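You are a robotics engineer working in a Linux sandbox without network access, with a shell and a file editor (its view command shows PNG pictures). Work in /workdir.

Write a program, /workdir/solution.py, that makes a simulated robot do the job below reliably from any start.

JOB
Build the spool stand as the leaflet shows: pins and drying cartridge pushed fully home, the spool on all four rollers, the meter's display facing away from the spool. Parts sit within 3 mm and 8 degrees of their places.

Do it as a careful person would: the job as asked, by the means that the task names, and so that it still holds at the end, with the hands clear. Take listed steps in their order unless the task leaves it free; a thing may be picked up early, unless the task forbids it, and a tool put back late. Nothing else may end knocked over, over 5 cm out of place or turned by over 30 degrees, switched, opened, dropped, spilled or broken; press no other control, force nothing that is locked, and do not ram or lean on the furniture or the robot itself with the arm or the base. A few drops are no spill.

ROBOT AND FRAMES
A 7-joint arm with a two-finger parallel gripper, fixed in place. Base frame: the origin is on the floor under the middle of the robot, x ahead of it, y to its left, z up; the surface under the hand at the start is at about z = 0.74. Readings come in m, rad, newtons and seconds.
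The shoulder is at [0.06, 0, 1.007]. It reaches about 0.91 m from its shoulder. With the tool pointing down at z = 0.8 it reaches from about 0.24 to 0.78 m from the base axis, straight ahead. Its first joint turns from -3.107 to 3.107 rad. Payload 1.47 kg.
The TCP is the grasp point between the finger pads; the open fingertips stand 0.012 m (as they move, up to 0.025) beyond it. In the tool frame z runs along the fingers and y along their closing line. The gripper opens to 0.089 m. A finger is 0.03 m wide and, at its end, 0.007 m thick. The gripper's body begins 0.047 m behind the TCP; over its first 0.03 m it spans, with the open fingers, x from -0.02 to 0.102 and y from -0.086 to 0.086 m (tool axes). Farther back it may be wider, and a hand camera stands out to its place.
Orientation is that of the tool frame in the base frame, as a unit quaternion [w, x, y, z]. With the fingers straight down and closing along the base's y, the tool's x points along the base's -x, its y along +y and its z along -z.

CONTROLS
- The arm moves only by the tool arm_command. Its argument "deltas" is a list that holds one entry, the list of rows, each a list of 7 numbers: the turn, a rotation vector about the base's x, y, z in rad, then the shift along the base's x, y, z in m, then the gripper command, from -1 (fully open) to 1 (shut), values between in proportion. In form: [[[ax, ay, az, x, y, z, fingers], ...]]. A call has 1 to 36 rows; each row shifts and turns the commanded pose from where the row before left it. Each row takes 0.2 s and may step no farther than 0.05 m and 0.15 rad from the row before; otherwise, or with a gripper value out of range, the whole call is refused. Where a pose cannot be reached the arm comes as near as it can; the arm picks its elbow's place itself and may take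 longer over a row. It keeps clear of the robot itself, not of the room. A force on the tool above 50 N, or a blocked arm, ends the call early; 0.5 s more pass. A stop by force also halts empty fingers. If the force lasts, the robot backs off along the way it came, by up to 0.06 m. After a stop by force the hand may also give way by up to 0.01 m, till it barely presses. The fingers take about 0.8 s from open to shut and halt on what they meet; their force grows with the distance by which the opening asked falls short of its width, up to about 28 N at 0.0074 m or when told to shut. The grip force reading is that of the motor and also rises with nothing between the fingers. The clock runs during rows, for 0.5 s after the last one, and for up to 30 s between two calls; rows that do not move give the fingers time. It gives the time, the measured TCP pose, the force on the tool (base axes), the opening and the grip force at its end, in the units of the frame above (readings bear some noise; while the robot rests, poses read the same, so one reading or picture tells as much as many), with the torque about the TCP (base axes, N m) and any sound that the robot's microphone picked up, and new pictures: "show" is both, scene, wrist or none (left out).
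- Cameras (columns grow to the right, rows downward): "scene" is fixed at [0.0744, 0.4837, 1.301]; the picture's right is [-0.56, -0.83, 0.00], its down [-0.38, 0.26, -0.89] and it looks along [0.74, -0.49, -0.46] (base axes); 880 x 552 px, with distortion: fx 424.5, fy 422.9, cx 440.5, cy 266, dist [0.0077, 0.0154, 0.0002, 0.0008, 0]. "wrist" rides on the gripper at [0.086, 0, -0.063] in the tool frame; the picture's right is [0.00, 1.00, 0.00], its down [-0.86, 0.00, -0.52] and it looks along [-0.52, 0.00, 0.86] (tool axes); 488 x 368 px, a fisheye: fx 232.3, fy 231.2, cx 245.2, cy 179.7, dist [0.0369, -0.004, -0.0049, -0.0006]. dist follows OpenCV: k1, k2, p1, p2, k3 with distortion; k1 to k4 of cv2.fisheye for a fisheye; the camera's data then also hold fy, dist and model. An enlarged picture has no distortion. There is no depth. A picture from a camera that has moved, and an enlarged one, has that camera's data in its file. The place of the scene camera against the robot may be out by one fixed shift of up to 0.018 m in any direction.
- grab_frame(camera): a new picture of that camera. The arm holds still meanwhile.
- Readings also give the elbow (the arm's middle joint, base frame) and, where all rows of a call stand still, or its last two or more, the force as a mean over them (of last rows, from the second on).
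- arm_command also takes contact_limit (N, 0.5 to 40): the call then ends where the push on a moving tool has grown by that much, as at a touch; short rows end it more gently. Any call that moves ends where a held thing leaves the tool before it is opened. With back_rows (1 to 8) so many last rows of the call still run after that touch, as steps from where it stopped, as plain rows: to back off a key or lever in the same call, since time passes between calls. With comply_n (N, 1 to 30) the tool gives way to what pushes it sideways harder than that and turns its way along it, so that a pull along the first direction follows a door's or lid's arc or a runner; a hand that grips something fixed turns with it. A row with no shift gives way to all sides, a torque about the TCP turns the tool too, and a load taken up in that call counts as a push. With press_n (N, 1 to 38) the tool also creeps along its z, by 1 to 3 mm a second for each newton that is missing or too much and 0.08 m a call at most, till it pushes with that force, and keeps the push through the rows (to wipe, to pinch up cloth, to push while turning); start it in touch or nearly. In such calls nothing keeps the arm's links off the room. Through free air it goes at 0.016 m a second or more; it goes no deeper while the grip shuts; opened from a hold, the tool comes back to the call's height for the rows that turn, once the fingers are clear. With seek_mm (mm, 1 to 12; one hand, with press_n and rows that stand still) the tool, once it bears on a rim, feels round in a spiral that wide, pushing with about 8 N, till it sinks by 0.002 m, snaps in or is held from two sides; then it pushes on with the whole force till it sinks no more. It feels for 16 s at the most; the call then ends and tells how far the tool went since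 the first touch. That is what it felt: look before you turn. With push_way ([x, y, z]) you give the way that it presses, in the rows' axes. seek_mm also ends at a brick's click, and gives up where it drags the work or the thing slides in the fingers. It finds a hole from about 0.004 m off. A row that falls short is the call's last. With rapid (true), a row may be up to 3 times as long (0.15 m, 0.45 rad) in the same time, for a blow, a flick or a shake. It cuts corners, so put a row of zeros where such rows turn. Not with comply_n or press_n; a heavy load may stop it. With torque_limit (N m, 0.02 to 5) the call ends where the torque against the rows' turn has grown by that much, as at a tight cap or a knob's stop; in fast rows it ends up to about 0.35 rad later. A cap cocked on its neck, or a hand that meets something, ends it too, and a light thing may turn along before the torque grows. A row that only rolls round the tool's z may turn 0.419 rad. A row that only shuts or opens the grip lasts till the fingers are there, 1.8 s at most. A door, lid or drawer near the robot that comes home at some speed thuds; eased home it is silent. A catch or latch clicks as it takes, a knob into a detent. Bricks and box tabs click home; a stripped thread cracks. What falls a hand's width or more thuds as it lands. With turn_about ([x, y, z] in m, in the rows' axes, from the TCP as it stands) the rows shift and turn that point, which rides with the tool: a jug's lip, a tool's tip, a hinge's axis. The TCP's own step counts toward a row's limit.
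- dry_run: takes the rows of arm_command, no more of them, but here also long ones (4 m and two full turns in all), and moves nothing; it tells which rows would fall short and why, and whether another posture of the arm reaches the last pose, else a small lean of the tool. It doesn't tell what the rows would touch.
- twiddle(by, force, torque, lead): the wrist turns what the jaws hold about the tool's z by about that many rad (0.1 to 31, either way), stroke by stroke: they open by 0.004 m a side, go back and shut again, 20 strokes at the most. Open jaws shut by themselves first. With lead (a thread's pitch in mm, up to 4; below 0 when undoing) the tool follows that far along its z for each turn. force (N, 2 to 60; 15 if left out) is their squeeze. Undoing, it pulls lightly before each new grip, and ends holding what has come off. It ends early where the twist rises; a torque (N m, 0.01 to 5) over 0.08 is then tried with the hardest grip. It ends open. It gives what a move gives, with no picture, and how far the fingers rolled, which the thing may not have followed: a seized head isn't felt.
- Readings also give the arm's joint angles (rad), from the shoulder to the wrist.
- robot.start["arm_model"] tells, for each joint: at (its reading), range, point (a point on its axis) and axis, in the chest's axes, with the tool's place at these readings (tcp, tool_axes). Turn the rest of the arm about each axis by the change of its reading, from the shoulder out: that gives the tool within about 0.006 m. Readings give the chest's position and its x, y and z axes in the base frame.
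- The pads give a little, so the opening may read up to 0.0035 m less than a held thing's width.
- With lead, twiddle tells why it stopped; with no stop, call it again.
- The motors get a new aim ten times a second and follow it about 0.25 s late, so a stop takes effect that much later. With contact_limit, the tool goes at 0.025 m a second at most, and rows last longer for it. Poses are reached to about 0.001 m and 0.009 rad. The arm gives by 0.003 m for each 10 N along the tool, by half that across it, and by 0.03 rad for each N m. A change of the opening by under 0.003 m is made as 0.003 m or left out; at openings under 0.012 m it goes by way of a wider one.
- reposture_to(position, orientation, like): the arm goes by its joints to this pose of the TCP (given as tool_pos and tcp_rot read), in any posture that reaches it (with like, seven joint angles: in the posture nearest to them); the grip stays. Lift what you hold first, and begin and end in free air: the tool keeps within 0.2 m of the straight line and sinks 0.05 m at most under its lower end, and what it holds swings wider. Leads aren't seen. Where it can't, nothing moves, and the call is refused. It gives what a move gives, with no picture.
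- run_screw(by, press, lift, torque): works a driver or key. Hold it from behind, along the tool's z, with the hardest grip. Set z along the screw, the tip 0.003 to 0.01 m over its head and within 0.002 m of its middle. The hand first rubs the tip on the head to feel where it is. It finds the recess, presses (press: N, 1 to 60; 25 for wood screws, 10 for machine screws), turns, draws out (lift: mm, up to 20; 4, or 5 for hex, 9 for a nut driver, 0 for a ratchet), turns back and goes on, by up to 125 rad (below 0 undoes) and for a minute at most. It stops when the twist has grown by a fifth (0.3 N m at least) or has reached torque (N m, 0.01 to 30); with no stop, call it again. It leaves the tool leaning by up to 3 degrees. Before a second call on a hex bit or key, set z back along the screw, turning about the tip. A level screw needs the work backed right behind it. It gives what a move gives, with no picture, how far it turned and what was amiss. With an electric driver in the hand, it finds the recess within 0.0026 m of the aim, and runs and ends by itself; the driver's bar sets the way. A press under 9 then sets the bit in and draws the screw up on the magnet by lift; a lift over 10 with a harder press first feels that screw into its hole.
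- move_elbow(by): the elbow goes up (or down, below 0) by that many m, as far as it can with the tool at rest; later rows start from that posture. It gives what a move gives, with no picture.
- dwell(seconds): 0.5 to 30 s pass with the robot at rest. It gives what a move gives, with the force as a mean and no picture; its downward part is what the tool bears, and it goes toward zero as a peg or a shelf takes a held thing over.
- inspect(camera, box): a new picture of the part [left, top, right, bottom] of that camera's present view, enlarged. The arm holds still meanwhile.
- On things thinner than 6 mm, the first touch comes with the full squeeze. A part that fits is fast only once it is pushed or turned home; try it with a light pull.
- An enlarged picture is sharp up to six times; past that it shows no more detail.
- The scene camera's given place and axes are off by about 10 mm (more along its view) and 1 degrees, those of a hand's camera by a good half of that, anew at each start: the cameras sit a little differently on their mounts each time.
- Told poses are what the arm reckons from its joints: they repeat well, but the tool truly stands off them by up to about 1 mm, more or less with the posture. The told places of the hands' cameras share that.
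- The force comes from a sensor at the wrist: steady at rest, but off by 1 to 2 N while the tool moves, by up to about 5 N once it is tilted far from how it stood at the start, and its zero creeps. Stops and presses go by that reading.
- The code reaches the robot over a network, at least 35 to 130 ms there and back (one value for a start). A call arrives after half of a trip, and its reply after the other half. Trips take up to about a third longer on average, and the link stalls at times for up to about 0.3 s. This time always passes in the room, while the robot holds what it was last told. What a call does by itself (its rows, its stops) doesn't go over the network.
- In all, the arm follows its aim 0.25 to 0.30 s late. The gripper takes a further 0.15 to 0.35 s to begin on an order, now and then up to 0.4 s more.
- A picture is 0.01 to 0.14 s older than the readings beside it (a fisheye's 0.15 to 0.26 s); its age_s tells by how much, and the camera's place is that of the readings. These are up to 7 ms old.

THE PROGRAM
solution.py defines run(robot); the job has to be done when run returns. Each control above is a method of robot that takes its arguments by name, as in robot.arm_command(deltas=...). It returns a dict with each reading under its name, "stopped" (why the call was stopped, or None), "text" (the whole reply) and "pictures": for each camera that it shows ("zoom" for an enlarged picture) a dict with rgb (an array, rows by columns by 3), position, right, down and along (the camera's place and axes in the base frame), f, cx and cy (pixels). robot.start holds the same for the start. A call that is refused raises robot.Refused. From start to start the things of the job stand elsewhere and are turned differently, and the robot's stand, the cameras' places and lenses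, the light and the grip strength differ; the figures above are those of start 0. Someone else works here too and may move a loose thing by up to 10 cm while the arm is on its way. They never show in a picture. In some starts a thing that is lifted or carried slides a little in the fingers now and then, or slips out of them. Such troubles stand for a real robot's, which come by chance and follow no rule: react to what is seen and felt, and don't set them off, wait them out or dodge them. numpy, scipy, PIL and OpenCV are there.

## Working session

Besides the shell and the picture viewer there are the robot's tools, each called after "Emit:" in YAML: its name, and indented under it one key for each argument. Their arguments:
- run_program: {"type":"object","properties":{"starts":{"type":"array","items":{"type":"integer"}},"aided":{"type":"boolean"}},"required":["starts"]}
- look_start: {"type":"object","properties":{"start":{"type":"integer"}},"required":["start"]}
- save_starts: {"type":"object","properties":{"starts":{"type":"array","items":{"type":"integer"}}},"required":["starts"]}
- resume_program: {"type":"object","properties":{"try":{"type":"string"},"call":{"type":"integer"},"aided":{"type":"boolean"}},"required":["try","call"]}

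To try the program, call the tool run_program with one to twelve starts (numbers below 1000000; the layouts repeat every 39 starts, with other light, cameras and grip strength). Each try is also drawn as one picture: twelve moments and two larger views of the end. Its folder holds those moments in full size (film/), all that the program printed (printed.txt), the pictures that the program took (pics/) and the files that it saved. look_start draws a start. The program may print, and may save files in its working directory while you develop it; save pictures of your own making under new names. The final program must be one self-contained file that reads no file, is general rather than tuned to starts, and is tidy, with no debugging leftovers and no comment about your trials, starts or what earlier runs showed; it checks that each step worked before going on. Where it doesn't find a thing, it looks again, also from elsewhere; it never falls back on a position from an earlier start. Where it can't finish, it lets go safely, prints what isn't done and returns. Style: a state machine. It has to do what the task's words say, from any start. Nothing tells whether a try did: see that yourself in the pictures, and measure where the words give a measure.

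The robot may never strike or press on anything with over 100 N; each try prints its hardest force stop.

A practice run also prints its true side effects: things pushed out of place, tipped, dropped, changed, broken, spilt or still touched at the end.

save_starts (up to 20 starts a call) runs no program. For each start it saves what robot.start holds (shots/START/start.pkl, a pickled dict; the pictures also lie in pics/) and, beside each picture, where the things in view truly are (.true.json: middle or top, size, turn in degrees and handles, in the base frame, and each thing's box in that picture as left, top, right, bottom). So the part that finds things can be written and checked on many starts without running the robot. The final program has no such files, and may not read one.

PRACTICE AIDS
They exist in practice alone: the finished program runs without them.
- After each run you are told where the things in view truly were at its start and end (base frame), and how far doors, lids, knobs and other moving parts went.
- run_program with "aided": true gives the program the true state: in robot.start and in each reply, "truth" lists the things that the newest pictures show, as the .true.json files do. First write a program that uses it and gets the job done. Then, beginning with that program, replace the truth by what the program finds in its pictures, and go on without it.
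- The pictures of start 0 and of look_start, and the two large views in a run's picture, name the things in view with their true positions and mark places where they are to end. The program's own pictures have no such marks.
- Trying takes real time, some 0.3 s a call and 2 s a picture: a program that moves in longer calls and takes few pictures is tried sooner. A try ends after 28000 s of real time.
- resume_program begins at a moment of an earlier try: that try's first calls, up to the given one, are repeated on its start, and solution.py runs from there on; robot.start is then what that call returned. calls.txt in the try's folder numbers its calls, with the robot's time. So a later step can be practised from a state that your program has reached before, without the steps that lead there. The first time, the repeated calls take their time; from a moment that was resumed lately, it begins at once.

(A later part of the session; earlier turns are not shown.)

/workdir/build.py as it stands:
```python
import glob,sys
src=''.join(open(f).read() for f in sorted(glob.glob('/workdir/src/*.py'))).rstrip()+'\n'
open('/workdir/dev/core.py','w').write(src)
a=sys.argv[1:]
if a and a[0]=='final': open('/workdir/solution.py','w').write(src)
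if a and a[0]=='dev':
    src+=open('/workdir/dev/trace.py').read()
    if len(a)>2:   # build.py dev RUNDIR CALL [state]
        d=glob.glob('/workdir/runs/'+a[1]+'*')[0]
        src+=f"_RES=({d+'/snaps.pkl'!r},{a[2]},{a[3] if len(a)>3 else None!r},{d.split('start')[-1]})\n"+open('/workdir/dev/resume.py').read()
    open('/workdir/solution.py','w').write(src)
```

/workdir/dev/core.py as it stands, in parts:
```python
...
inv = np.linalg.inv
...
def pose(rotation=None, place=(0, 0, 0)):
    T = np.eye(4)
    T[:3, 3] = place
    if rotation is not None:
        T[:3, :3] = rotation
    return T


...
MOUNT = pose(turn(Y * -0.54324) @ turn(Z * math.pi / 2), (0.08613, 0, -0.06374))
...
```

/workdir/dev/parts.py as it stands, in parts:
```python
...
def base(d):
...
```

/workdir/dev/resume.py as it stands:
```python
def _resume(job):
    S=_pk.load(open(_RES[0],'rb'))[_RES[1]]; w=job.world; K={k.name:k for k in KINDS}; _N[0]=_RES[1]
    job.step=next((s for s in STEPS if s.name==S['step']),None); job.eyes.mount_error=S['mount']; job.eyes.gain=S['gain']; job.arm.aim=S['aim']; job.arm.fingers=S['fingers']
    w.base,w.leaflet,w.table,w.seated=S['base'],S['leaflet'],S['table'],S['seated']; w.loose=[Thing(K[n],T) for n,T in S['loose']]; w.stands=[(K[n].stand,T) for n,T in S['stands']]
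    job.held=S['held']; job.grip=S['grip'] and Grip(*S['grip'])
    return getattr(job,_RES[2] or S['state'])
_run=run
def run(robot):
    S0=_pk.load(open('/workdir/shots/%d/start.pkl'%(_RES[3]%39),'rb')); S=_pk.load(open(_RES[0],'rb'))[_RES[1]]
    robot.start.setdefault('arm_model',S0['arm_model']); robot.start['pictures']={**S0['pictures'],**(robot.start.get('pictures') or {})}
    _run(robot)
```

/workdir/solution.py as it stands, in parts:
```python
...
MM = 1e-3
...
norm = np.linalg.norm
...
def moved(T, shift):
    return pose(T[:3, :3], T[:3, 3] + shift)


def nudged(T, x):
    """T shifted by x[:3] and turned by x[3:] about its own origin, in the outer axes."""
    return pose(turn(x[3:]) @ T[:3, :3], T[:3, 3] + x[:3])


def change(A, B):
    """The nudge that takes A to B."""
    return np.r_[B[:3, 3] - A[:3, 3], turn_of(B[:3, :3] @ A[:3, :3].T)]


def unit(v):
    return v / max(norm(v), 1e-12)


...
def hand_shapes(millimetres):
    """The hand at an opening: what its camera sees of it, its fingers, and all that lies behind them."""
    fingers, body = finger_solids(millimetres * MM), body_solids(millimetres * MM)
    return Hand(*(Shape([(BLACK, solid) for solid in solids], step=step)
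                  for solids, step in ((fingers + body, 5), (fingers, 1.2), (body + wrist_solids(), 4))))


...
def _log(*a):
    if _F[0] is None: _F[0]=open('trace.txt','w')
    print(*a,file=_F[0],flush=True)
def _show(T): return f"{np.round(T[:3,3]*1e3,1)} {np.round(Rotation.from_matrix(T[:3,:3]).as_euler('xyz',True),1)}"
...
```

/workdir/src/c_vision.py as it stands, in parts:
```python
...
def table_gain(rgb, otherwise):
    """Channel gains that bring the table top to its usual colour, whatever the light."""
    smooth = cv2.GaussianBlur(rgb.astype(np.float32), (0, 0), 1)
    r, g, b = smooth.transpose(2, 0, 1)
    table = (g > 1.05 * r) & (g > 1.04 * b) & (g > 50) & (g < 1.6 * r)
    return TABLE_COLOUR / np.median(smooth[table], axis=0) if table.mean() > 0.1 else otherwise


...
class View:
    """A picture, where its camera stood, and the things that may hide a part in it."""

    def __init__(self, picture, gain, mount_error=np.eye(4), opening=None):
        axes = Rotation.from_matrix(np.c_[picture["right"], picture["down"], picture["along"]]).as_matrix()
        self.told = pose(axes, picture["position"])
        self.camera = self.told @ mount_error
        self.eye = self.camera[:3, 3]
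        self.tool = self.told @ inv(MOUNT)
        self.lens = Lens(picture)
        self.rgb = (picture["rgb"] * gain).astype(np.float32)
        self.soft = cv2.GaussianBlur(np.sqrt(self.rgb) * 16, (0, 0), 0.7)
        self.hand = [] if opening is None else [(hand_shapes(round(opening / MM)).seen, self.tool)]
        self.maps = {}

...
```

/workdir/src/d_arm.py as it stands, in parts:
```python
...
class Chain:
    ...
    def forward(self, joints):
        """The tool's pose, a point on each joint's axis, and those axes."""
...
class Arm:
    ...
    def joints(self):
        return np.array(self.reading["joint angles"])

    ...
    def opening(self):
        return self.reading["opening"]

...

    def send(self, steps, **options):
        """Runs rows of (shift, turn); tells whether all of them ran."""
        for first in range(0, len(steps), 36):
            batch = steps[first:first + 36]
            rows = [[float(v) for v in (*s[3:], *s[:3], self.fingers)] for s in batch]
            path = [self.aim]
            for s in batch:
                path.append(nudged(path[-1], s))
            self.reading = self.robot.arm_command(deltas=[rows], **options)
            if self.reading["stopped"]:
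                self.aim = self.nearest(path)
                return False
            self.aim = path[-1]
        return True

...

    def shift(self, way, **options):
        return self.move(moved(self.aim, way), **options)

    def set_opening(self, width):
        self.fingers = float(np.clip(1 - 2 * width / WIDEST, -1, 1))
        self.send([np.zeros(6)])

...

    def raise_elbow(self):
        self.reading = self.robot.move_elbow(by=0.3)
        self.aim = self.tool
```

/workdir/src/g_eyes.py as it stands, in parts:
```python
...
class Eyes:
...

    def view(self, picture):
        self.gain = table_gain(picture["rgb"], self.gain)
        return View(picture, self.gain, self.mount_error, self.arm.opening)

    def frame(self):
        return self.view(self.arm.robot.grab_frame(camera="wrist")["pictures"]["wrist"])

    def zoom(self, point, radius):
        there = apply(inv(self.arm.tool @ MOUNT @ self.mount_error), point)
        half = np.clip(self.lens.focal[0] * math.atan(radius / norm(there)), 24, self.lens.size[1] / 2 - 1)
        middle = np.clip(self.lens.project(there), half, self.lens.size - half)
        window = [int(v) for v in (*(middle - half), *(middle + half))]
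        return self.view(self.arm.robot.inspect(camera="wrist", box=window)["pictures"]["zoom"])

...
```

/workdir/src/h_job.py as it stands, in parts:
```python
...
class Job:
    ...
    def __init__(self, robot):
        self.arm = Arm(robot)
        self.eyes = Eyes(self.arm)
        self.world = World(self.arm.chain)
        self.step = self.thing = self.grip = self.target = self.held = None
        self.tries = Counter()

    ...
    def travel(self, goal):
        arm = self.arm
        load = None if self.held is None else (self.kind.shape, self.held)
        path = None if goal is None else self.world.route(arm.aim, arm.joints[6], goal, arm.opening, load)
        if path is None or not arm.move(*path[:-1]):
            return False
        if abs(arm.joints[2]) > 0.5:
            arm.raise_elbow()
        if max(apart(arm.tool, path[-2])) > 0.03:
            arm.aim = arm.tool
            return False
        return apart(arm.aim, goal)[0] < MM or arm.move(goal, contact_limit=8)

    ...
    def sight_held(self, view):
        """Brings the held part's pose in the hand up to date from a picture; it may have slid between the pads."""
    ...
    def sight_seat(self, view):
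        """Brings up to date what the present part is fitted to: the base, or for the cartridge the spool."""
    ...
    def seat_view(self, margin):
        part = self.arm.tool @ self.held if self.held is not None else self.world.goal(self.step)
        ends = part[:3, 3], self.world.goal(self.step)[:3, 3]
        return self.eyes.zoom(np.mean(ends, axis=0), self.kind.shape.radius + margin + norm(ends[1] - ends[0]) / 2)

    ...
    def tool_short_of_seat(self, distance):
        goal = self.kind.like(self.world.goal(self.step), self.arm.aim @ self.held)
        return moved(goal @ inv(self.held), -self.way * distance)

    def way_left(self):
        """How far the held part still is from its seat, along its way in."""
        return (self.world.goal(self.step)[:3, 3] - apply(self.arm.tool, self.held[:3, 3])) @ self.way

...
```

```bash
cd /workdir && grep -E "^  c[0-9]+|^==" runs/016_start0/trace.txt | awk '/reach roller 3/{f=1} /reach guide/{f=0} f' | sed -E 's/ q3.*q7 [-0-9.]+//; s/cpu.*//' | cut -c1-110; grep -n "" runs/016_start0/calls.txt | sed -n 70,76p | cut -c1-300
```

```text
== reach roller 3 c124 
  c125 t220 1 [452.1 -94.5 848.9] e [ 0.3 -0.3  0. ] 4 F [-0.3, 0.2, -0.4] w41.5 
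  c126 t226 26 [332.2  56.9 849.4] e [1.4 0.4 0.5] 2 F [-0.5, 0.1, -0.5] w41.5 
  c127 t227 2 [331.5  57.2 831. ] e [0.7 0.7 0.4] 3 F [-0.7, 0.2, -0.2] w41.5 
== grasp roller 3 c128 
  c129 t230 6 [331.7  57.1 780.1] e [ 1.   0.5 -0.1] 2 F [-0.8, 0.2, -0.3] w41.5 
  c130 t232 1 [331.7  57.1 780.1] e [ 1.   0.5 -0.1] 2 F [-0.7, 0.2, -0.3] w29.5 
  c131 t234 6 [331.5  57.1 821.1] e [0.8 0.5 0.9] 2 F [-0.5, 0.3, -0.5] w29.5 
== carry roller 3 c131 
  c132 t240 26 [535.8 -55.4 848.6] e [2.  0.7 0.3] 4 F [-0.8, 0.2, -0.7] w29.5 
  c134 t242 2 [533.7 -56.7 848.6] e [-0.1 -0.6  0.3] 3 F [-0.3, 0.3, -0.5] w29.5 
== align roller 3 c135 
  c136 t244 3 [534.5 -57.  827.5] e [ 0.3 -0.3 -0.3] 1 F [-0.4, -0.1, -0.6] w29.5 
== lower_in roller 3 c137 
  c138 t246 2 [534.6 -57.  825.1] e [ 0.5 -0.  -0.5] 11 F [-0.7, 0.1, -0.7] w29.5 
  c139 t247 7 [535.2 -57.  823. ] e [ 1.1 -0.  -0.1] 8 F [-0.4, 0.2, 0.1] w29.5 STOP
  c140 t248 2 [534.4 -58.  825.1] e [ 0.3 -0.5 -0.5] 8 F [-0.5, 0.1, -0.7] w29.5 
  c141 t249 7 [534.3 -57.2 822.5] e [ 0.2  0.3 -0.1] 8 F [-1.3, 0.3, 0.7] w29.5 STOP
  c142 t250 2 [534.4 -57.4 825.8] e [ 0.3 -0.9  0.2] 8 F [-0.5, -0.1, -0.5] w29.5 
  c143 t251 7 [534.4 -56.5 822.4] e [ 0.3 -0.  -0.2] 8 F [-0.7, 0.4, 0.4] w29.5 STOP
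  c144 t252 3 [534.5 -57.5 847.6] e [ 0.4 -0.5  0. ] 8 F [-0.6, 0.2, -0.4] w29.5 
== carry roller 3 c144 
  c145 t254 3 [534.4 -57.4 847.4] e [ 0.3 -0.4 -0.2] 8 F [-0.6, 0.0, -0.6] w29.5 
== align roller 3 c147 
  c148 t257 3 [534.2 -57.1 827.5] e [0.  0.2 0.1] 2 F [-0.6, -0.1, -0.5] w29.5 
== lower_in roller 3 c149 
  c150 t258 2 [534.3 -57.  825.6] e [ 0.4 -0.1  0.5] 4 F [-0.4, -0.1, -0.6] w29.5 
  c151 t259 7 [534.5 -57.4 822.5] e [ 0.6 -0.5 -0.1] 4 F [-0.7, 0.0, 0.1] w29.5 STOP
  c152 t260 2 [534.4 -57.4 824.7] e [ 0.5  0.  -0.4] 4 F [-0.5, 0.0, -0.5] w29.5 
  c153 t261 7 [534.9 -57.3 822.4] e [ 1.   0.1 -0.2] 4 F [-0.6, 0.2, 0.4] w29.5 STOP
  c154 t262 2 [534.1 -56.6 824.6] e [ 0.2 -0.2 -0.5] 4 F [-0.6, 0.1, -0.7] w29.5 
  c155 t265 7 [533.9 -56.5 797.2] e [-0.  -0.1 -0.2] 4 F [-0.5, 0.4, -0.2] w29.5 STOP
== release roller 3 c156 
  c157 t266 1 [533.9 -56.5 797.2] e [-0.  -0.1 -0.2] 4 F [-0.5, 0.2, -0.4] w41.5 
  c158 t268 5 [534.1 -57.7 847.3] e [ 0.3 -0.3 -0. ] 4 F [-0.6, 0.2, -0.3] w41.5 
== check roller 3 c158 
== choose roller 3 c159 
== reach roller 4 c159 
  c160 t269 1 [534.  -57.6 847.1] e [ 0.2 -0.2 -0.2] 4 F [-0.6, 0.1, -0.2] w41.5 
  c161 t272 10 [ 330.6 -196.3  847.4] e [0.1 0.5 0.1] 6 F [-0.5, 0.2, -0.7] w41.5 
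  c162 t273 2 [ 330.3 -196.3  830.5] e [-0.2  0.5  0.4] 6 F [-0.6, 0.2, -0.5] w41.5 
== grasp roller 4 c163 
  c164 t277 5 [ 331.6 -195.8  780.5] e [0.6 0.4 0.4] 5 F [-0.6, 0.0, -0.5] w41.5 
  c165 t278 1 [ 331.6 -195.7  780.5] e [0.6 0.5 0.4] 5 F [-0.6, -0.1, -0.6] w29.5 
  c166 t280 6 [ 331.  -195.   820.6] e [0.  1.2 0.5] 4 F [-0.8, -0.1, -0.7] w29.5 
== carry roller 4 c166 
  c167 t283 9 [532.4 -96.8 847.8] e [ 0.4  0.9 -0.2] 6 F [-0.6, 0.1, -0.5] w29.5 
== align roller 4 c168 
  c169 t285 3 [531.6 -96.9 828.8] e [-0.3  0.6 -0. ] 8 F [-0.7, 0.0, -0.5] w29.5 
== lower_in roller 4 c170 
  c171 t286 2 [532.  -97.  826.6] e [0.1 0.3 0.3] 6 F [-0.5, 0.0, -0.5] w29.5 
  c172 t288 7 [532.  -97.4 798.8] e [ 0.1 -0.1 -0.2] 6 F [-0.7, 0.0, 0.2] w29.5 STOP
== release roller 4 c173 
  c174 t290 1 [532.1 -97.4 798.8] e [ 0.2 -0.1 -0.2] 6 F [-0.5, 0.1, 0.0] w41.5 
  c175 t292 5 [532.  -97.3 849. ] e [ 0.2  0.2 -0. ] 6 F [-0.4, 0.0, -0.5] w41.5 
== check roller 4 c175 
== choose roller 4 c176 
== reach pin 1 c176 
  c177 t294 1 [532.  -97.2 848.7] e [ 0.2  0.3 -0.3] 4 F [-0.3, -0.1, -0.4] w27.6 
  c178 t300 26 [385.  149.9 849.3] e [ 0.  -0.4  0.3] 5 F [-0.5, -0.1, -0.4] w27.6 
  c180 t302 2 [385.5 150.  832.2] e [ 0.5 -0.3  0.2] 7 F [-0.4, -0.1, -0.3] w27.6 
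== grasp pin 1 c181 
  c182 t306 5 [385.6 150.4 781.4] e [ 0.1  0.1 -0.6] 5 F [-0.9, -0.1, -0.1] w27.6 
  c183 t307 1 [385.6 150.5 781.4] e [ 0.1  0.2 -0.6] 5 F [-0.6, -0.2, -0.1] w15.6 
  c184 t309 6 [385.4 150.6 821.7] e [-0.1  0.3 -0.3] 5 F [-0.6, 0.1, -0.5] w15.6 
== carry pin 1 c184 
  c185 t311 8 [417.7   9.  827.2] e [ 0.6 -0.9 -0.1] 2 F [-0.4, 0.0, -0.5] w15.6 
  c186 t314 3 [458.1  10.  826.8] e [ 1.  -0.8 -0.5] 2 F [-0.5, -0.2, -0.3] w15.6 
== align pin 1 c187 
  c188 t316 3 [458.1   6.1 801.5] e [ 0.5 -0.3 -0. ] 6 F [-0.4, -0.1, -0.3] w15.6 
== slide_in pin 1 c189 
  c190 t317 2 [457.7   5.1 801.6] e [ 0.4  0.2 -0.6] 4 F [-0.3, 0.1, -0.4] w15.6 
  c191 t319 5 [456.6  -8.1 801.7] e [-0.  -0.1 -0.6] 4 F [-0.3, 0.1, -0.4] w16.1 
  c193 t321 5 [456.6 -20.4 801.3] e [ 0.5  0.3 -0.1] 6 F [-2.6, 0.7, 0.3] w16.1 
  c195 t322 2 [456.8 -23.7 801.7] e [0.9 0.6 0.1] 7 F [-1.3, 2.5, 0.0] w16.1 
  c197 t324 2 [456.9 -23.9 801.6] e [0.6 1.7 0.2] 7 F [-2.5, 3.5, 1.9] w16.1 
== release pin 1 c198 
  c199 t326 1 [456.9 -23.9 801.6] e [0.6 1.7 0.2] 7 F [-0.5, -0.1, -0.3] w28.3 
  c200 t328 5 [456.5 -25.5 851.3] e [ 0.6  0.4 -0.1] 6 F [-0.6, -0.2, -0.4] w28.3 
== check pin 1 c200 
== choose pin 1 c201 
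== reach pin 2 c201 
  c202 t329 1 [456.5 -25.4 851.2] e [ 0.6  0.5 -0.2] 6 F [-0.5, -0.1, -0.4] w28.3 
  c203 t335 25 [ 389.6 -288.6  850.9] e [ 0.5 -0.5 -0.5] 3 F [-0.4, 0.0, 0.0] w28.3 
  c204 t336 2 [ 389.5 -288.8  831.3] e [ 0.4 -0.7 -0.5] 3 F [-0.6, 0.0, -0.3] w28.3 
== grasp pin 2 c205 
  c206 t340 5 [ 390.3 -287.7  781.9] e [ 0.2 -0.5 -0.2] 5 F [-0.3, -0.3, -0.3] w28.3 
  c207 t341 1 [ 390.3 -287.7  781.9] e [ 0.2 -0.5 -0.2] 5 F [-0.4, -0.3, -0.3] w16.1 
  c208 t343 6 [ 391.  -287.8  822.1] e [ 0.9 -0.6 -0. ] 5 F [-0.6, -0.2, -0.4] w16.1 
== carry pin 2 c208 
  c209 t345 7 [ 412.9 -145.1  828.3] e [ 1.1 -0.1  0.3] 3 F [-0.5, -0.5, -0.7] w16.1 
  c210 t347 3 [ 450.2 -158.9  827. ] e [ 0.7 -0.7 -1. ] 4 F [-0.4, -0.2, -0.3] w16.1 
== align pin 2 c211 
  c212 t350 3 [ 450.  -155.1  801.8] e [ 0.9 -0.1  0.2] 7 F [-0.5, -0.2, -0.3] w16.1 
== slide_in pin 2 c213 
  c214 t351 2 [ 450.5 -153.   801.8] e [ 1.2 -0.2 -0.4] 6 F [-0.5, -0.3, -0.4] w16.1 
  c215 t353 5 [ 450.6 -140.8  801.6] e [ 0.7 -0.9 -0.6] 7 F [-1.2, -0.4, -0.3] w16.1 
  c217 t355 5 [ 452.  -128.5  801.8] e [ 1.  -0.7  0.1] 6 F [-1.2, 0.1, -0.3] w16.1 
  c219 t356 3 [ 452.3 -123.6  801.8] e [ 0.3 -0.2  0.1] 1 F [-3.3, -1.4, 0.3] w16.1 
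== release pin 2 c220 
  c221 t358 1 [ 453.3 -124.2  801.8] e [ 1.3 -0.8  0.1] 1 F [-0.9, -0.3, -0.4] w28.3 
  c222 t360 5 [ 452.9 -123.8  852. ] e [ 0.9 -0.5  0.3] 1 F [-0.7, -0.2, -0.4] w28.3 
== check pin 2 c222 
== choose pin 2 c223 
== reach pin 3 c223 
  c224 t361 1 [ 452.8 -123.8  851.7] e [ 0.8 -0.5 -0. ] 1 F [-0.7, -0.1, -0.2] w28.3 
  c225 t367 26 [330.9 149.9 851.6] e [ 2.2  0.2 -0.1] 6 F [-0.7, -0.1, -0.2] w28.3 
  c226 t368 2 [330.7 149.6 832.1] e [ 2.  -0.1 -0.2] 8 F [-0.3, 0.0, 0.0] w28.3 
== grasp pin 3 c227 
  c228 t372 6 [331.  149.7 782.3] e [1.3 0.1 0.2] 6 F [-0.6, 0.0, -0.3] w28.3 
  c229 t373 1 [331.  149.7 782.3] e [1.3 0.1 0.2] 6 F [-0.7, -0.1, -0.3] w16.1 
  c230 t375 6 [332.2 149.5 822.6] e [ 2.5 -0.1  0.5] 6 F [-0.7, -0.2, -0.4] w16.1 
== carry pin 3 c230 
  c231 t378 10 [500.5   6.  827.6] e [ 1.9 -0.3 -0.3] 8 F [-0.6, 0.0, -0.4] w16.1 
  c232 t380 2 [540.3   7.1 827.3] e [ 1.7  0.3 -0.6] 8 F [-0.6, -0.4, -0.3] w16.1 
== align pin 3 c233 
  c234 t382 3 [540.5   2.2 801.4] e [ 1.5  0.1 -0.3] 5 F [-0.5, -0.4, -0.3] w16.1 
== slide_in pin 3 c235 
  c236 t384 2 [539.8   1.4 802.5] e [ 1.3  0.8 -0.1] 7 F [-0.6, -0.4, -0.4] w16.1 
  c237 t386 5 [539.3 -11.5 802.3] e [ 1.4  0.9 -0.3] 6 F [-1.4, 0.4, -1.6] w16.1 
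  c239 t388 5 [540.1 -25.8 802. ] e [1.4 0.4 0.4] 6 F [-0.6, 0.0, -0.6] w16.1 
  c241 t389 3 [540.7 -30.9 801.6] e [1.1 0.3 0. ] 5 F [-1.0, -0.2, -0.1] w16.1 
  c243 t391 2 [541.5 -31.8 802.1] e [0.8 1.3 0.5] 8 F [-2.2, 1.9, 1.0] w16.1 
== release pin 3 c244 
  c245 t392 1 [542.5 -32.8 801.4] e [ 1.8  0.3 -0.2] 8 F [-0.5, 0.0, 0.1] w28.3 
  c246 t394 6 [541.8 -32.4 852.3] e [1.5 0.6 0.7] 8 F [-0.7, -0.1, -0.1] w28.3 
== check pin 3 c246 
== choose pin 3 c247 
== reach pin 4 c247 
  c248 t396 1 [541.7 -32.4 852. ] e [1.4 0.6 0.4] 8 F [-0.6, -0.2, -0.1] w28.3 
  c249 t401 25 [ 334.5 -288.4  851.5] e [ 1.6  1.  -0.1] 5 F [-0.3, -0.1, 0.1] w28.3 
  c250 t403 2 [ 334.5 -288.1  831.8] e [1.6 1.3 0.1] 5 F [-0.1, 0.0, -0.1] w28.3 
== grasp pin 4 c251 
  c252 t406 5 [ 335.8 -287.4  781.7] e [ 1.6  1.5 -0.1] 6 F [-0.6, -0.2, 0.0] w28.3 
  c253 t407 1 [ 335.8 -287.3  781.7] e [ 1.6  1.6 -0.1] 6 F [-0.8, -0.1, -0.1] w15.6 
  c254 t409 6 [ 336.5 -287.8  822.1] e [2.3 1.1 0.3] 6 F [-0.6, -0.2, -0.4] w15.6 
== carry pin 4 c254 
  c255 t412 10 [ 494.4 -152.7  827.6] e [2.1 1.7 0. ] 6 F [-0.5, 0.0, -0.5] w15.6 
  c256 t414 2 [ 532.1 -164.8  827.7] e [1.6 1.6 0.1] 6 F [-0.5, -0.3, -0.3] w15.6 
== align pin 4 c257 
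  c258 t417 3 [ 531.6 -160.4  801.3] e [ 1.5  1.  -0. ] 5 F [-0.3, -0.4, -0.4] w15.6 
== slide_in pin 4 c259 
  c260 t418 2 [ 532.  -157.9  802.7] e [1.7 1.7 0.7] 3 F [-0.6, -0.4, -0.4] w15.6 
  c261 t420 5 [ 534.  -144.3  801.7] e [ 2.6  2.3 -0.3] 3 F [-0.2, -0.4, -1.3] w15.6 
  c263 t422 4 [ 533.5 -157.5  801.7] e [ 2.5  1.1 -0.3] 3 F [-0.5, -0.4, -0.5] w15.6 
  c264 t423 2 [ 533.6 -157.6  827.1] e [2.6 1.  0.1] 3 F [-0.4, -0.5, -0.3] w15.6 
== carry pin 4 c264 
  c265 t424 4 [ 500.1 -144.1  826.7] e [ 2.6  1.3 -0.3] 3 F [-0.7, -0.2, -0.4] w15.6 
  c266 t427 3 [ 538.1 -155.3  826.2] e [2.2 1.3 0.1] 3 F [-0.4, -0.3, -0.6] w15.6 
== align pin 4 c267 
  c268 t429 3 [ 536.6 -153.4  801.5] e [1.9 1.3 0.4] 3 F [-0.4, -0.5, -0.4] w15.6 
== slide_in pin 4 c269 
  c270 t430 2 [ 536.8 -150.8  801.4] e [ 1.9  1.3 -0.3] 7 F [-0.4, -0.3, -0.4] w15.6 
  c271 t432 5 [ 537.2 -137.4  801.3] e [ 1.8  1.7 -0.4] 6 F [0.0, -0.3, -1.1] w15.6 
  c273 t434 5 [ 539.7 -122.8  800.9] e [ 1.4  0.9 -0.2] 6 F [-1.7, -1.1, -0.4] w15.6 
  c275 t436 3 [ 540.8 -118.3  801.4] e [1.4 0.7 0.6] 5 F [-2.8, -1.6, 0.7] w15.6 
== release pin 4 c276 
  c277 t437 1 [ 541.3 -117.5  801.3] e [1.9 1.5 0.5] 5 F [-0.4, -0.5, -0.3] w28.3 
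  c278 t439 5 [ 541.1 -117.9  851.2] e [1.5 1.5 0.4] 5 F [-0.1, -0.2, -0.4] w28.3 
== check pin 4 c278 
== choose pin 4 c279 
70:70 154.9 s inspect
71:71 156.4 s arm_command
72:72 157.5 s arm_command
73:73 158.6 s arm_command
74:74 159.8 s arm_command
75:75 160.8 s arm_command
76:76 162.0 s arm_command
```

```bash
cd /workdir && ls runs/016_start0/pics | sed -n 50,70p; python3 - <<'E'
import json,glob,sys,numpy as np
sys.path.insert(0,'dev')
from core import *
np.set_printoptions(suppress=True,precision=2)
for f in sorted(glob.glob('runs/016_start0/pics/*.json'))[24:40]:
    if 'true' in f: continue
    j=json.load(open(f)); 
    T=pose(np.c_[j['right'],j['down'],j['along']],j['position'])@inv(MOUNT)
    print(f.split('/')[-1],T[:3,3]*1e3,j.get('age_s'),j['f'])
E
sed -n 60,72p runs/016_start0/calls.txt; ls -la runs/016_start0
```

```text
087_zoom.png
089_zoom.json
089_zoom.png
100_zoom.json
100_zoom.png
102_zoom.json
102_zoom.png
114_zoom.json
114_zoom.png
116_zoom.json
116_zoom.png
119_zoom.json
119_zoom.png
122_zoom.json
122_zoom.png
128_zoom.json
128_zoom.png
136_zoom.json
136_zoom.png
138_zoom.json
138_zoom.png
087_zoom.json [453.96 -52.91 848.43] 0.164 300.4
089_zoom.json [454.05 -53.04 827.57] 0.189 565.3
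100_zoom.json [454.23 -51.52 847.52] 0.182 298.1
102_zoom.json [454.83 -53.37 826.09] 0.174 555.9
114_zoom.json [454.46 -53.22 846.06] 0.16 292.6
116_zoom.json [454.16 -52.82 825.26] 0.169 552.1
119_zoom.json [453.98 -53.39 795.96] 0.161 694.2
122_zoom.json [453.14 -57.63 846.52] 0.16 1022.8
128_zoom.json [ 386.38 -195.07  830.37] 0.177 1217.7
136_zoom.json [452.09 -92.85 848.26] 0.163 301.8
138_zoom.json [451.46 -94.86 829.  ] 0.175 574.0
146_zoom.json [451.75 -94.45 798.93] 0.181 711.8
149_zoom.json [451.85 -94.95 849.02] 0.166 1043.0
154_zoom.json [331.47  56.56 831.03] 0.187 1219.4
162_zoom.json [533.57 -56.95 848.46] 0.174 301.8
164_zoom.json [534.44 -57.93 827.38] 0.173 568.9
60 135.6 s move_elbow
61 138.5 s arm_command
62 138.6 s inspect
63 141.7 s arm_command
64 143.8 s arm_command
65 145.6 s arm_command
66 151.6 s arm_command
67 152.5 s move_elbow
68 152.8 s inspect
69 154.8 s arm_command
70 154.9 s inspect
71 156.4 s arm_command
72 157.5 s arm_command
total 13068
drwxr-xr-x  4 agent agent     4096 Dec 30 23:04 .
drwxr-xr-x 18 agent agent     4096 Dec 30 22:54 ..
-rw-r--r--  1 agent agent     9131 Jan  1  1970 calls.txt
drwxr-xr-x  2 agent agent     4096 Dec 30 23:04 film
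-rw-r--r--  1 agent agent  1389724 Jan  1  1970 film.png
-rw-r--r--  1 agent agent 11727290 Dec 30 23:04 ims.pkl
drwxr-xr-x  2 agent agent    12288 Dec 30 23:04 pics
-rw-r--r--  1 agent agent      398 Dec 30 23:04 printed.txt
-rw-r--r--  1 agent agent    73499 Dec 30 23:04 snaps.pkl
-rw-r--r--  1 agent agent    74071 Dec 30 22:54 solution.py
-rw-r--r--  1 agent agent    57768 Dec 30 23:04 trace.txt
```

```bash
cd /workdir && python3 - <<'E'
p='src/d_arm.py'; s=open(p).read()
old=s[s.index("    def send(self, steps"):s.index("    def shift(self")]
new='''    def send(self, poses, **options):
        """Runs a row to each of the poses; tells whether all of them ran."""
        for first in range(0, len(poses), 36):
            path, rows = [self.aim], []
            for T in poses[first:first + 36]:
                step = np.round(change(path[-1], T), 4)
                path.append(nudged(path[-1], step))
                rows.append([*step[3:].tolist(), *step[:3].tolist(), self.fingers])
            self.reading = self.robot.arm_command(deltas=[rows], **options)
            if self.reading["stopped"]:
                self.aim = self.nearest(path)
                return False
            self.aim = path[-1]
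        return True

    def nearest(self, path):
        tool = self.tool
        between = [nudged(a, change(a, b) * t) for a, b in zip(path, path[1:]) for t in np.linspace(0, 1, 11)]
        return min(between, key=lambda T: norm(change(T, tool) * [1, 1, 1, 0.1, 0.1, 0.1]))

    def move(self, *goals, step=0.04, spin=0.14, **options):
        poses = [self.aim]
        for goal in goals:
            start, way = poses[-1], change(poses[-1], goal)
            count = max(1, math.ceil(norm(way[:3]) / step), math.ceil(norm(way[3:]) / spin))
            poses += [nudged(start, way * (k + 1) / count) for k in range(count)]
        return self.send(poses[1:] + poses[-1:], **options)

    def seek(self, way, force, width):
        """Presses along a direction and feels round for the opening."""
        self.send([self.aim] * 3, press_n=force, seek_mm=width, push_way=way.tolist())
        self.aim = self.tool

'''
s=s.replace(old,new).replace("self.send([np.zeros(6)])","self.send([self.aim])")
s=s.replace('''    def raise_elbow(self):
        self.reading = self.robot.move_elbow(by=0.3)
        self.aim = self.tool
''','''    def raise_elbow(self):
        """Brings the elbow back up if it has swung to one side."""
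        shoulder, wrist = self.chain.shoulder, self.chain.forward(self.joints)[1][4]
        if abs((self.reading["elbow"] - shoulder) @ unit(np.cross(wrist - shoulder, Z))) > 0.07:
            self.reading = self.robot.move_elbow(by=0.3)
            self.aim = self.tool
''')
open(p,'w').write(s)
p='src/h_job.py'; s=open(p).read()
s=s.replace('''        if abs(arm.joints[2]) > 0.5:
            arm.raise_elbow()
''','''        arm.raise_elbow()
''')
open(p,'w').write(s)
p='src/g_eyes.py'; s=open(p).read()
s=s.replace('''    def view(self, picture):
        self.gain = table_gain(picture["rgb"], self.gain)
        return View(picture, self.gain, self.mount_error, self.arm.opening)
''','''    def view(self, reading, name):
        picture, self.arm.reading = reading["pictures"][name], reading
        self.gain = table_gain(picture["rgb"], self.gain)
        return View(picture, self.gain, self.mount_error, reading)
''').replace('''self.view(self.arm.robot.grab_frame(camera="wrist")["pictures"]["wrist"])''','''self.view(self.arm.robot.grab_frame(camera="wrist"), "wrist")''').replace('''self.view(self.arm.robot.inspect(camera="wrist", box=window)["pictures"]["zoom"])''','''self.view(self.arm.robot.inspect(camera="wrist", box=window), "zoom")''')
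open(p,'w').write(s)
p='src/c_vision.py'; s=open(p).read()
s=s.replace('''    def __init__(self, picture, gain, mount_error=np.eye(4), opening=None):
        axes = Rotation.from_matrix(np.c_[picture["right"], picture["down"], picture["along"]]).as_matrix()
        self.told = pose(axes, picture["position"])
        self.camera = self.told @ mount_error
        self.eye = self.camera[:3, 3]
        self.tool = self.told @ inv(MOUNT)
''','''    def __init__(self, picture, gain, mount_error=np.eye(4), reading=None):
        axes = Rotation.from_matrix(np.c_[picture["right"], picture["down"], picture["along"]]).as_matrix()
        self.told, self.hand = pose(axes, picture["position"]), []
        if reading:
            self.tool = pose(axes @ MOUNT[:3, :3].T, reading["tool_pos"])
            self.told = self.tool @ MOUNT
            self.hand = [(hand_shapes(round(reading["opening"] / MM)).seen, self.tool)]
        self.camera = self.told @ mount_error
        self.eye = self.camera[:3, 3]
''').replace('''        self.hand = [] if opening is None else [(hand_shapes(round(opening / MM)).seen, self.tool)]
''','')
open(p,'w').write(s)
E
cat > /tmp/exp.py <<'E'
_resume0=_resume
def _resume(job):
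    _resume0(job); arm=job.arm; arm.aim=arm.tool
    def exp():
        for off in OFFS:
            kind=job.kind
            arm.move(job.tool_short_of_seat(kind.entry+0.005))
            before=arm.tool[:3,3].copy()
            v=job.seat_view(0.02); _log('reading',(arm.tool[:3,3]-before)*1e3,'told',(np.array(arm.reading['pictures']['zoom']['position'])-v.told[:3,3])*1e3)
            job.sight_held(v); job.sight_seat(v); _log('held',_show(job.held))
            aside=job.world.base[:3,:3]@np.array(off)*MM
            arm.move(moved(job.tool_short_of_seat(kind.entry+0.002),aside),step=.002)
            ok=arm.move(moved(job.tool_short_of_seat(kind.entry-0.003),aside),step=.001,contact_limit=2)
            _log('left',job.way_left()*1e3)
            if not ok:
                arm.seek(-Z,6,3); _log('left after seek',job.way_left()*1e3)
            arm.move(moved(arm.aim,-Z*(job.way_left()+.003)),step=.003,contact_limit=4); _log('left',job.way_left()*1e3)
            v=job.seat_view(0.02); job.sight_held(v); job.sight_seat(v); _log('held',_show(job.held),'left',job.way_left()*1e3)
            arm.shift(Z*(kind.entry+.005),step=.005)
    return exp
E
python3 build.py dev 016 70 && echo "OFFS=[(0,0,0),(1.5,0,0),(-1.5,0,0),(0,0,0),(0,0,0)]" >> solution.py && cat /tmp/exp.py >> solution.py
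```

```text
(no output)
```

Emit:
resume_program:
  try: "016_start0"
  call: 70

```text
start 0: the program crashed; ended at 156 s after 2 calls; force stops 0; side effects: ss roller left1 is still touched; picture: runs/017_start0/film.png
truly, at the start (base frame, m): roller stand base middle [0.468, -0.073, 0.766], turned -93.0 degrees; orange roller middle [0.33, 0.058, 0.764], turned 1.0 degrees; yellow axle pin middle [0.329, 0.127, 0.764], turned 91.0 degrees; orange roller middle [0.386, 0.058, 0.764], turned 1.0 degrees; yellow axle pin middle [0.385, 0.127, 0.764], turned 91.0 degrees; orange roller middle [0.331, -0.196, 0.764], turned 2.0 degrees; yellow axle pin middle [0.333, -0.265, 0.764], turned 92.0 degrees; orange roller middle [0.387, -0.194, 0.764], turned 2.0 degrees; yellow axle pin middle [0.389, -0.263, 0.764], turned 92.0 degrees; small red spool middle [0.6, 0.188, 0.828], turned -91.0 degrees; white drying cartridge middle [0.505, -0.227, 0.776], turned 73.0 degrees; green filament guide middle [0.441, -0.385, 0.782], turned -79.0 degrees; damp meter middle [0.6, -0.402, 0.756], turned -148.0 degrees; roller holder middle [0.358, 0.098, 0.751], turned -89.0 degrees; cartridge rest middle [0.506, -0.223, 0.748], turned -107.0 degrees; spool chock middle [0.6, 0.188, 0.756], turned -88.0 degrees
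truly, at the end (base frame, m): roller stand base middle [0.468, -0.073, 0.766], turned -93.0 degrees; orange roller middle [0.33, 0.058, 0.764], turned 1.0 degrees; yellow axle pin middle [0.329, 0.127, 0.764], turned 91.0 degrees; orange roller middle [0.453, -0.052, 0.812], turned 179.0 degrees; yellow axle pin middle [0.385, 0.127, 0.764], turned 91.0 degrees; orange roller middle [0.331, -0.196, 0.764], turned 2.0 degrees; yellow axle pin middle [0.333, -0.265, 0.764], turned 92.0 degrees; orange roller middle [0.387, -0.194, 0.764], turned 2.0 degrees; yellow axle pin middle [0.389, -0.263, 0.764], turned 92.0 degrees; small red spool middle [0.6, 0.188, 0.828], turned -91.0 degrees; white drying cartridge middle [0.505, -0.227, 0.776], turned 73.0 degrees; green filament guide middle [0.441, -0.385, 0.782], turned -79.0 degrees; damp meter middle [0.6, -0.402, 0.756], turned -148.0 degrees; roller holder middle [0.358, 0.098, 0.751], turned -89.0 degrees; cartridge rest middle [0.506, -0.223, 0.748], turned -107.0 degrees; roller holder middle [0.36, -0.235, 0.751], turned -88.0 degrees
Traceback (most recent call last):
  File "solution.py", line 1583, in run
    _run(robot)
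    ~~~~^^^^^^^
  File "solution.py", line 1569, in run
    state=state()
  File "solution.py", line 1593, in exp
    v=job.seat_view(0.02); _log('reading',(arm.tool[:3,3]-before)*1e3,'told',(np.array(arm.reading['pictures']['zoom']['position'])-v.told[:3,3])*1e3)
  File "solution.py", line 1243, in seat_view
    return self.eyes.zoom(np.mean(ends, axis=0), self.kind.shape.radius + margin + norm(ends[1] - ends[0]) / 2)
           ~~~~~~~~~~~~~~^^^^^^^^^^^^^^^^^^^^^^^^^^^^^^^^^^^^^^^^^^^^^^^^^^^^^^^^^^^^^^^^^^^^^^^^^^^^^^^^^^^^^^
  File "solution.py", line 1010, in zoom
    return self.view(self.arm.robot.inspect(camera="wrist", box=window), "zoom")
           ~~~~~~~~~^^^^^^^^^^^^^^^^^^^^^^^^^^^^^^^^^^^^^^^^^^^^^^^^^^^^^^^^^^^^
  File "solution.py", line 1000, in view
    return View(picture, self.gain, self.mount_error, reading)
  File "solution.py", line 365, in __init__
    self.tool = pose(axes @ MOUNT[:3, :3].T, reading["tool_pos"])
                                             ~~~~~~~^^^^^^^^^^^^
KeyError: 'tool_pos'
```

```bash
cd /workdir && cut -c1-330 $(ls -d runs/* | tail -1)/trace.txt | sed -E 's/ q3 [-0-9.]+ q7 [-0-9.]+//'
```

```text
== exp roller 1 c70 cpu0 real0 held [ 0.6 -0.1 16.1] [-180.     0.    -0.2]
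  c71 t156 2 [453.8 -51.2 827.4] e [-0.4  0.1  0.2] 6 F [-0.1, 0.3, -0.2] w29.5 
```

```bash
cd /workdir && python3 - <<'E'
p='src/g_eyes.py'; s=open(p).read()
s=s.replace('''    def view(self, reading, name):
        picture, self.arm.reading = reading["pictures"][name], reading
        self.gain = table_gain(picture["rgb"], self.gain)
        return View(picture, self.gain, self.mount_error, reading)
''','''    def view(self, picture):
        self.gain = table_gain(picture["rgb"], self.gain)
        return View(picture, self.gain, self.mount_error, self.arm.reading)
''').replace('''self.view(self.arm.robot.grab_frame(camera="wrist"), "wrist")''','''self.view(self.arm.robot.grab_frame(camera="wrist")["pictures"]["wrist"])''').replace('''self.view(self.arm.robot.inspect(camera="wrist", box=window), "zoom")''','''self.view(self.arm.robot.inspect(camera="wrist", box=window)["pictures"]["zoom"])''')
open(p,'w').write(s)
s=open('/tmp/exp.py').read()
s=s.replace("""v=job.seat_view(0.02); _log('reading',(arm.tool[:3,3]-before)*1e3,'told',(np.array(arm.reading['pictures']['zoom']['position'])-v.told[:3,3])*1e3)""",
"""v=job.seat_view(0.02); r=arm.robot.inspect(camera='wrist',box=[100,100,200,200]); r2=arm.robot.arm_command(deltas=[[[0,0,0,0,0,0,arm.fingers]]],show='wrist')
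            _log('later',(np.array(r2['tool_pos'])-before)*1e3,'told zoom',(np.array(r['pictures']['zoom']['position'])-v.told[:3,3])*1e3,'told frame',(np.array(r2['pictures']['wrist']['position'])-v.told[:3,3])*1e3)""")
open('/tmp/exp.py','w').write(s)
E
python3 build.py dev 016 70 && echo "OFFS=[(0,0,0),(1.5,0,0),(-1.5,0,0),(0,0,0),(0,0,0)]" >> solution.py && cat /tmp/exp.py >> solution.py
cat > dev/tr.sh <<'E'
#!/bin/bash
# tr.sh [run prefix|-] [from-regex] [to-regex]
if [ "$1" = "-" ] || [ -z "$1" ]; then d=$(ls -d /workdir/runs/* | tail -1); else d=$(ls -d /workdir/runs/$1* | head -1); fi
awk -v a="${2:-.}" -v b="${3:-ZZZZ}" 'f&&$0~b{exit} $0~a{f=1} f' $d/trace.txt | sed -E 's/ q3 [-0-9.]+//; s/ cpu[0-9]+ real[0-9]+//; s/ +/ /g; s/\[ /[/g; s/ \]/]/g' | cut -c1-${W:-260}
E
chmod +x dev/tr.sh
```

```text
(no output)
```

Emit:
resume_program:
  try: "016_start0"
  call: 70

```text
start 0: the program ran to its end; ended at 216 s after 47 calls; force stops 0; side effects: ss roller left1 is still touched; picture: runs/018_start0/film.png
truly, at the start (base frame, m): roller stand base middle [0.468, -0.073, 0.766], turned -93.0 degrees; orange roller middle [0.33, 0.058, 0.764], turned 1.0 degrees; yellow axle pin middle [0.329, 0.127, 0.764], turned 91.0 degrees; orange roller middle [0.386, 0.058, 0.764], turned 1.0 degrees; yellow axle pin middle [0.385, 0.127, 0.764], turned 91.0 degrees; orange roller middle [0.331, -0.196, 0.764], turned 2.0 degrees; yellow axle pin middle [0.333, -0.265, 0.764], turned 92.0 degrees; orange roller middle [0.387, -0.194, 0.764], turned 2.0 degrees; yellow axle pin middle [0.389, -0.263, 0.764], turned 92.0 degrees; small red spool middle [0.6, 0.188, 0.828], turned -91.0 degrees; white drying cartridge middle [0.505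, -0.227, 0.776], turned 73.0 degrees; green filament guide middle [0.441, -0.385, 0.782], turned -79.0 degrees; damp meter middle [0.6, -0.402, 0.756], turned -148.0 degrees; roller holder middle [0.358, 0.098, 0.751], turned -89.0 degrees; cartridge rest middle [0.506, -0.223, 0.748], turned -107.0 degrees; spool chock middle [0.6, 0.188, 0.756], turned -88.0 degrees
truly, at the end (base frame, m): roller stand base middle [0.467, -0.073, 0.766], turned -93.0 degrees; orange roller middle [0.33, 0.058, 0.764], turned 1.0 degrees; yellow axle pin middle [0.329, 0.127, 0.764], turned 91.0 degrees; orange roller middle [0.454, -0.052, 0.811], turned 178.0 degrees; yellow axle pin middle [0.385, 0.127, 0.764], turned 91.0 degrees; orange roller middle [0.331, -0.196, 0.764], turned 2.0 degrees; yellow axle pin middle [0.333, -0.265, 0.764], turned 92.0 degrees; orange roller middle [0.387, -0.194, 0.764], turned 2.0 degrees; yellow axle pin middle [0.389, -0.263, 0.764], turned 92.0 degrees; small red spool middle [0.6, 0.188, 0.828], turned -91.0 degrees; white drying cartridge middle [0.505, -0.227, 0.776], turned 73.0 degrees; green filament guide middle [0.441, -0.385, 0.782], turned -79.0 degrees; damp meter middle [0.6, -0.402, 0.756], turned -148.0 degrees; roller holder middle [0.358, 0.098, 0.751], turned -89.0 degrees; cartridge rest middle [0.506, -0.223, 0.748], turned -107.0 degrees; roller holder middle [0.36, -0.235, 0.751], turned -88.0 degrees
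```

```bash
cd /workdir && W=330 dev/tr.sh | grep -v sight_base
```

```text
== exp roller 1 c70 held [0.6 -0.1 16.1] [-180. 0. -0.2]
 c71 t156 2 [453.8 -51. 827.7] e [-0.4 0.3 0.5] 6 F [-0.1, 0.3, -0.2] w29.5 q7 1.5 
later [0.1 0. 0.] told zoom [0.211 -0.794 -0.098] told frame [0.211 -0.794 -0.098]
 #0 sight_held roller [453.9 -51.7 811.6] [-0.2 -0.4 -93.] d [0. -0. 0. -0.7 0. -1.3] m1.67 s0.91 c1.00 seen0.89 = 1.41
held [0.6 -0.2 16.1] [-180. 0. -0.1]
 c75 t159 3 [454.8 -50.3 824.2] e [0.5 0.3 -0.] 4 F [-0.3, 0.2, -0.1] w29.5 q7 1.5 
 c76 t161 6 [454.3 -50.1 819.7] e [0. 0.5 0.5] 4 F [-0.5, 0.4, -0.3] w29.5 q7 1.5 
left 20.96920157051474
 c77 t163 9 [454.4 -49.9 797.8] e [0.1 0.7 -0.1] 4 F [-0.7, 0.5, 0.4] w29.5 q7 1.6 STOP
left -0.9331644305006215
 #2 sight_held roller [454.5 -50.5 781.8] [0.1 -0. -92.8] d [0. 0. 0.1 0.6 -0. 1.8] m1.55 s0.94 c1.00 seen0.67 = 1.44
held [0.6 -0.2 16.] [-180. 0. -0.2] left -0.9666001039374539
 c79 t166 7 [454.6 -50.1 826.6] e [0.3 0.5 0.2] 4 F [-0.5, 0.2, -0.5] w29.5 q7 1.5 
 c80 t167 2 [454.3 -49.9 827.3] e [0. 0.9 -0.] 5 F [-0.4, 0.2, -0.4] w29.5 q7 1.5 
later [0. 0. -0.1] told zoom [0.031 -0.719 -0.38] told frame [0.031 -0.719 -0.38]
 #4 sight_held roller [454.4 -50.5 811.3] [0. -0.3 -92.8] d [0. -0. 0. -3.8 0.2 0.1] m1.67 s0.92 c1.00 seen0.89 = 1.42
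held [0.6 -0.2 16.] [-180. 0.2 -0.2]
 c84 t169 3 [454.7 -51.6 824.2] e [0.4 0.1 0.1] 7 F [-0.3, 0.4, -0.3] w29.5 q7 1.5 
 c85 t171 6 [454.8 -51.2 822.3] e [0.5 0.5 -0.] 7 F [-0.5, 0.7, 0.3] w29.5 q7 1.5 STOP
left 23.68146721870179
 c86 t177 3 [454. -50. 797.4] e [-0.3 1.7 -24.9] 8 F [-0.1, 0.5, 0.3] w29.5 q7 1.6 STOP the tool went since the first touch: [-0.0007, 0.0012, -0.025] stopped in row 3: it sank and bears again, or is held from two sides; the commanded pose is now the measured one
left after seek -1.2222411080807793
 c87 t179 2 [454.2 -50. 797.4] e [0.2 0. 0.] 0 F [-0.2, 0.4, 0.2] w29.5 q7 1.6 STOP
left -1.2222411080807793
 #6 sight_held roller [454.3 -50.5 781.7] [0. 0. -93.3] d [-0. 0. 0.3 -1.6 0.1 0.6] m1.56 s0.94 c1.00 seen0.68 = 1.44
held [0.6 -0.1 15.7] [-180. 0.3 -0.2] left -0.9829637647361666
 c89 t181 7 [454.8 -49.8 825.9] e [0.8 0.2 -0.] 0 F [-0.5, 0.2, -0.5] w29.5 q7 1.5 
 c90 t182 2 [454.2 -50.5 826.8] e [0. -0.1 -0.1] 4 F [-0.4, 0.4, -0.3] w29.5 q7 1.5 
later [0.1 0.1 0.] told zoom [-0.208 -0.402 0.046] told frame [-0.208 -0.402 0.146]
 #8 sight_held roller [454.3 -51. 811.1] [0. -0.1 -93.2] d [0. -0. -0. -2.7 0.2 1.1] m1.65 s0.90 c1.00 seen0.89 = 1.40
held [0.6 -0.2 15.7] [-180. 0.5 -0.3]
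 c94 t184 3 [455.1 -49. 823.6] e [0.6 -0.2 -0.1] 1 F [-0.7, 0.2, -0.2] w29.5 q7 1.5 
 c95 t186 6 [455.1 -49.1 822.1] e [0.6 -0.3 0.] 1 F [-0.4, 0.4, 0.5] w29.5 q7 1.5 STOP
left 23.863999127965442
 c96 t192 3 [454. -50.8 797.4] e [-0.5 -2. -24.7] 1 F [-0.1, 0.3, 0.5] w29.5 q7 1.6 STOP the tool went since the first touch: [-0.0019, -0.0017, -0.0247] stopped in row 3: it sank and bears again, or is held from two sides; the commanded pose is now the measured one
left after seek -0.8360008720346146
 c97 t193 2 [454.1 -50.8 797.4] e [0.1 0. 0.] 0 F [-0.4, 0.4, 0.2] w29.5 q7 1.6 STOP
left -0.8360008720346146
 #10 sight_held roller [454.2 -51.3 781.8] [0. 0.2 -93.2] d [-0. 0. 0.1 5.6 -0.3 -0.3] m1.54 s0.93 c0.99 seen0.69 = 1.43
held [0.6 -0.2 15.6] [-180. 0.2 -0.3] left -1.0154152455206233
 c99 t195 7 [454.3 -50.8 825.6] e [0.3 0. -0.3] 0 F [-0.5, 0.4, -0.5] w29.5 q7 1.5 
 c100 t196 2 [454.4 -50.6 826.4] e [0.2 0.6 -0.5] 5 F [-0.4, 0.5, -0.3] w29.5 q7 1.5 
later [-0.1 -0.1 -0.1] told zoom [0.062 -0.8 0.227] told frame [-0.038 -0.8 0.227]
 #12 sight_held roller [454.5 -51.2 810.8] [-0.2 -0.3 -92.7] d [-0. -0. 0. -1.9 0.1 -0.3] m1.65 s0.90 c1.00 seen0.90 = 1.40
held [0.6 -0.2 15.6] [-180. 0.3 -0.3]
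 c104 t199 3 [454.3 -51. 823.4] e [0.3 -0.3 -0.2] 8 F [-0.4, 0.4, -0.4] w29.5 q7 1.5 
 c105 t201 6 [453.9 -50.8 818.6] e [-0.1 -0.1 -0.] 8 F [-0.1, 0.0, -0.5] w29.5 q7 1.5 
left 20.48778713272814
 c106 t203 9 [454.1 -50.9 795.3] e [0.1 -0.2 -0.1] 8 F [-0.5, 0.1, 0.0] w29.5 q7 1.6 STOP
left -2.812212867271846
 #14 sight_held roller [454.2 -51.6 781.6] [-0.2 -0.2 -92.6] d [0. -0.1 1.9 1.8 -0.1 1.7] m1.50 s0.93 c0.98 seen0.70 = 1.42
held [0.7 -0.2 13.7] [-180. 0.2 -0.3] left -0.9860215365743441
 c108 t206 7 [454.3 -50.8 824.4] e [0.3 -0.1 0.5] 6 F [-0.4, 0.2, -0.4] w29.5 q7 1.5 
 c109 t207 2 [454.1 -50.8 825.2] e [0. 0.3 0.4] 6 F [-0.7, 0.4, -0.5] w29.5 q7 1.5 
later [-0.1 -0.1 0.] told zoom [-0.073 -0.618 0.201] told frame [-0.073 -0.618 0.101]
 #16 sight_held roller [454.2 -51.5 811.4] [-0.2 -0.3 -92.7] d [0. 0.1 -0.1 -2. 0.1 -0.5] m1.66 s0.91 c1.00 seen0.89 = 1.41
held [0.6 -0.2 13.8] [-180. 0.3 -0.3]
 c113 t209 3 [453.9 -50.9 821.7] e [0. -0.1 -0.1] 9 F [-0.4, 0.1, -0.4] w29.5 q7 1.5 
 c114 t211 7 [454.3 -51. 816.6] e [0.4 -0.2 -0.2] 9 F [-0.3, 0.3, -0.6] w29.5 q7 1.5 
left 20.322054321545213
 c115 t214 9 [454.3 -51.1 795.7] e [0.4 -0.3 -0.1] 9 F [-0.8, 0.2, -0.1] w29.5 q7 1.6 STOP
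left -0.5779456784548165
 #18 sight_held roller [454.3 -51.9 782.1] [-0.3 -0.2 -92.7] d [-0. -0.1 0.2 3. -0.1 -0.6] m1.56 s0.93 c0.99 seen0.70 = 1.43
held [0.7 -0.1 13.6] [-180. 0.1 -0.3] left -0.8598224060560877
 c117 t216 7 [454.5 -51.1 823.6] e [0.6 -0.3 -0.7] 7 F [-0.5, 0.2, -0.3] w29.5 q7 1.5 
```

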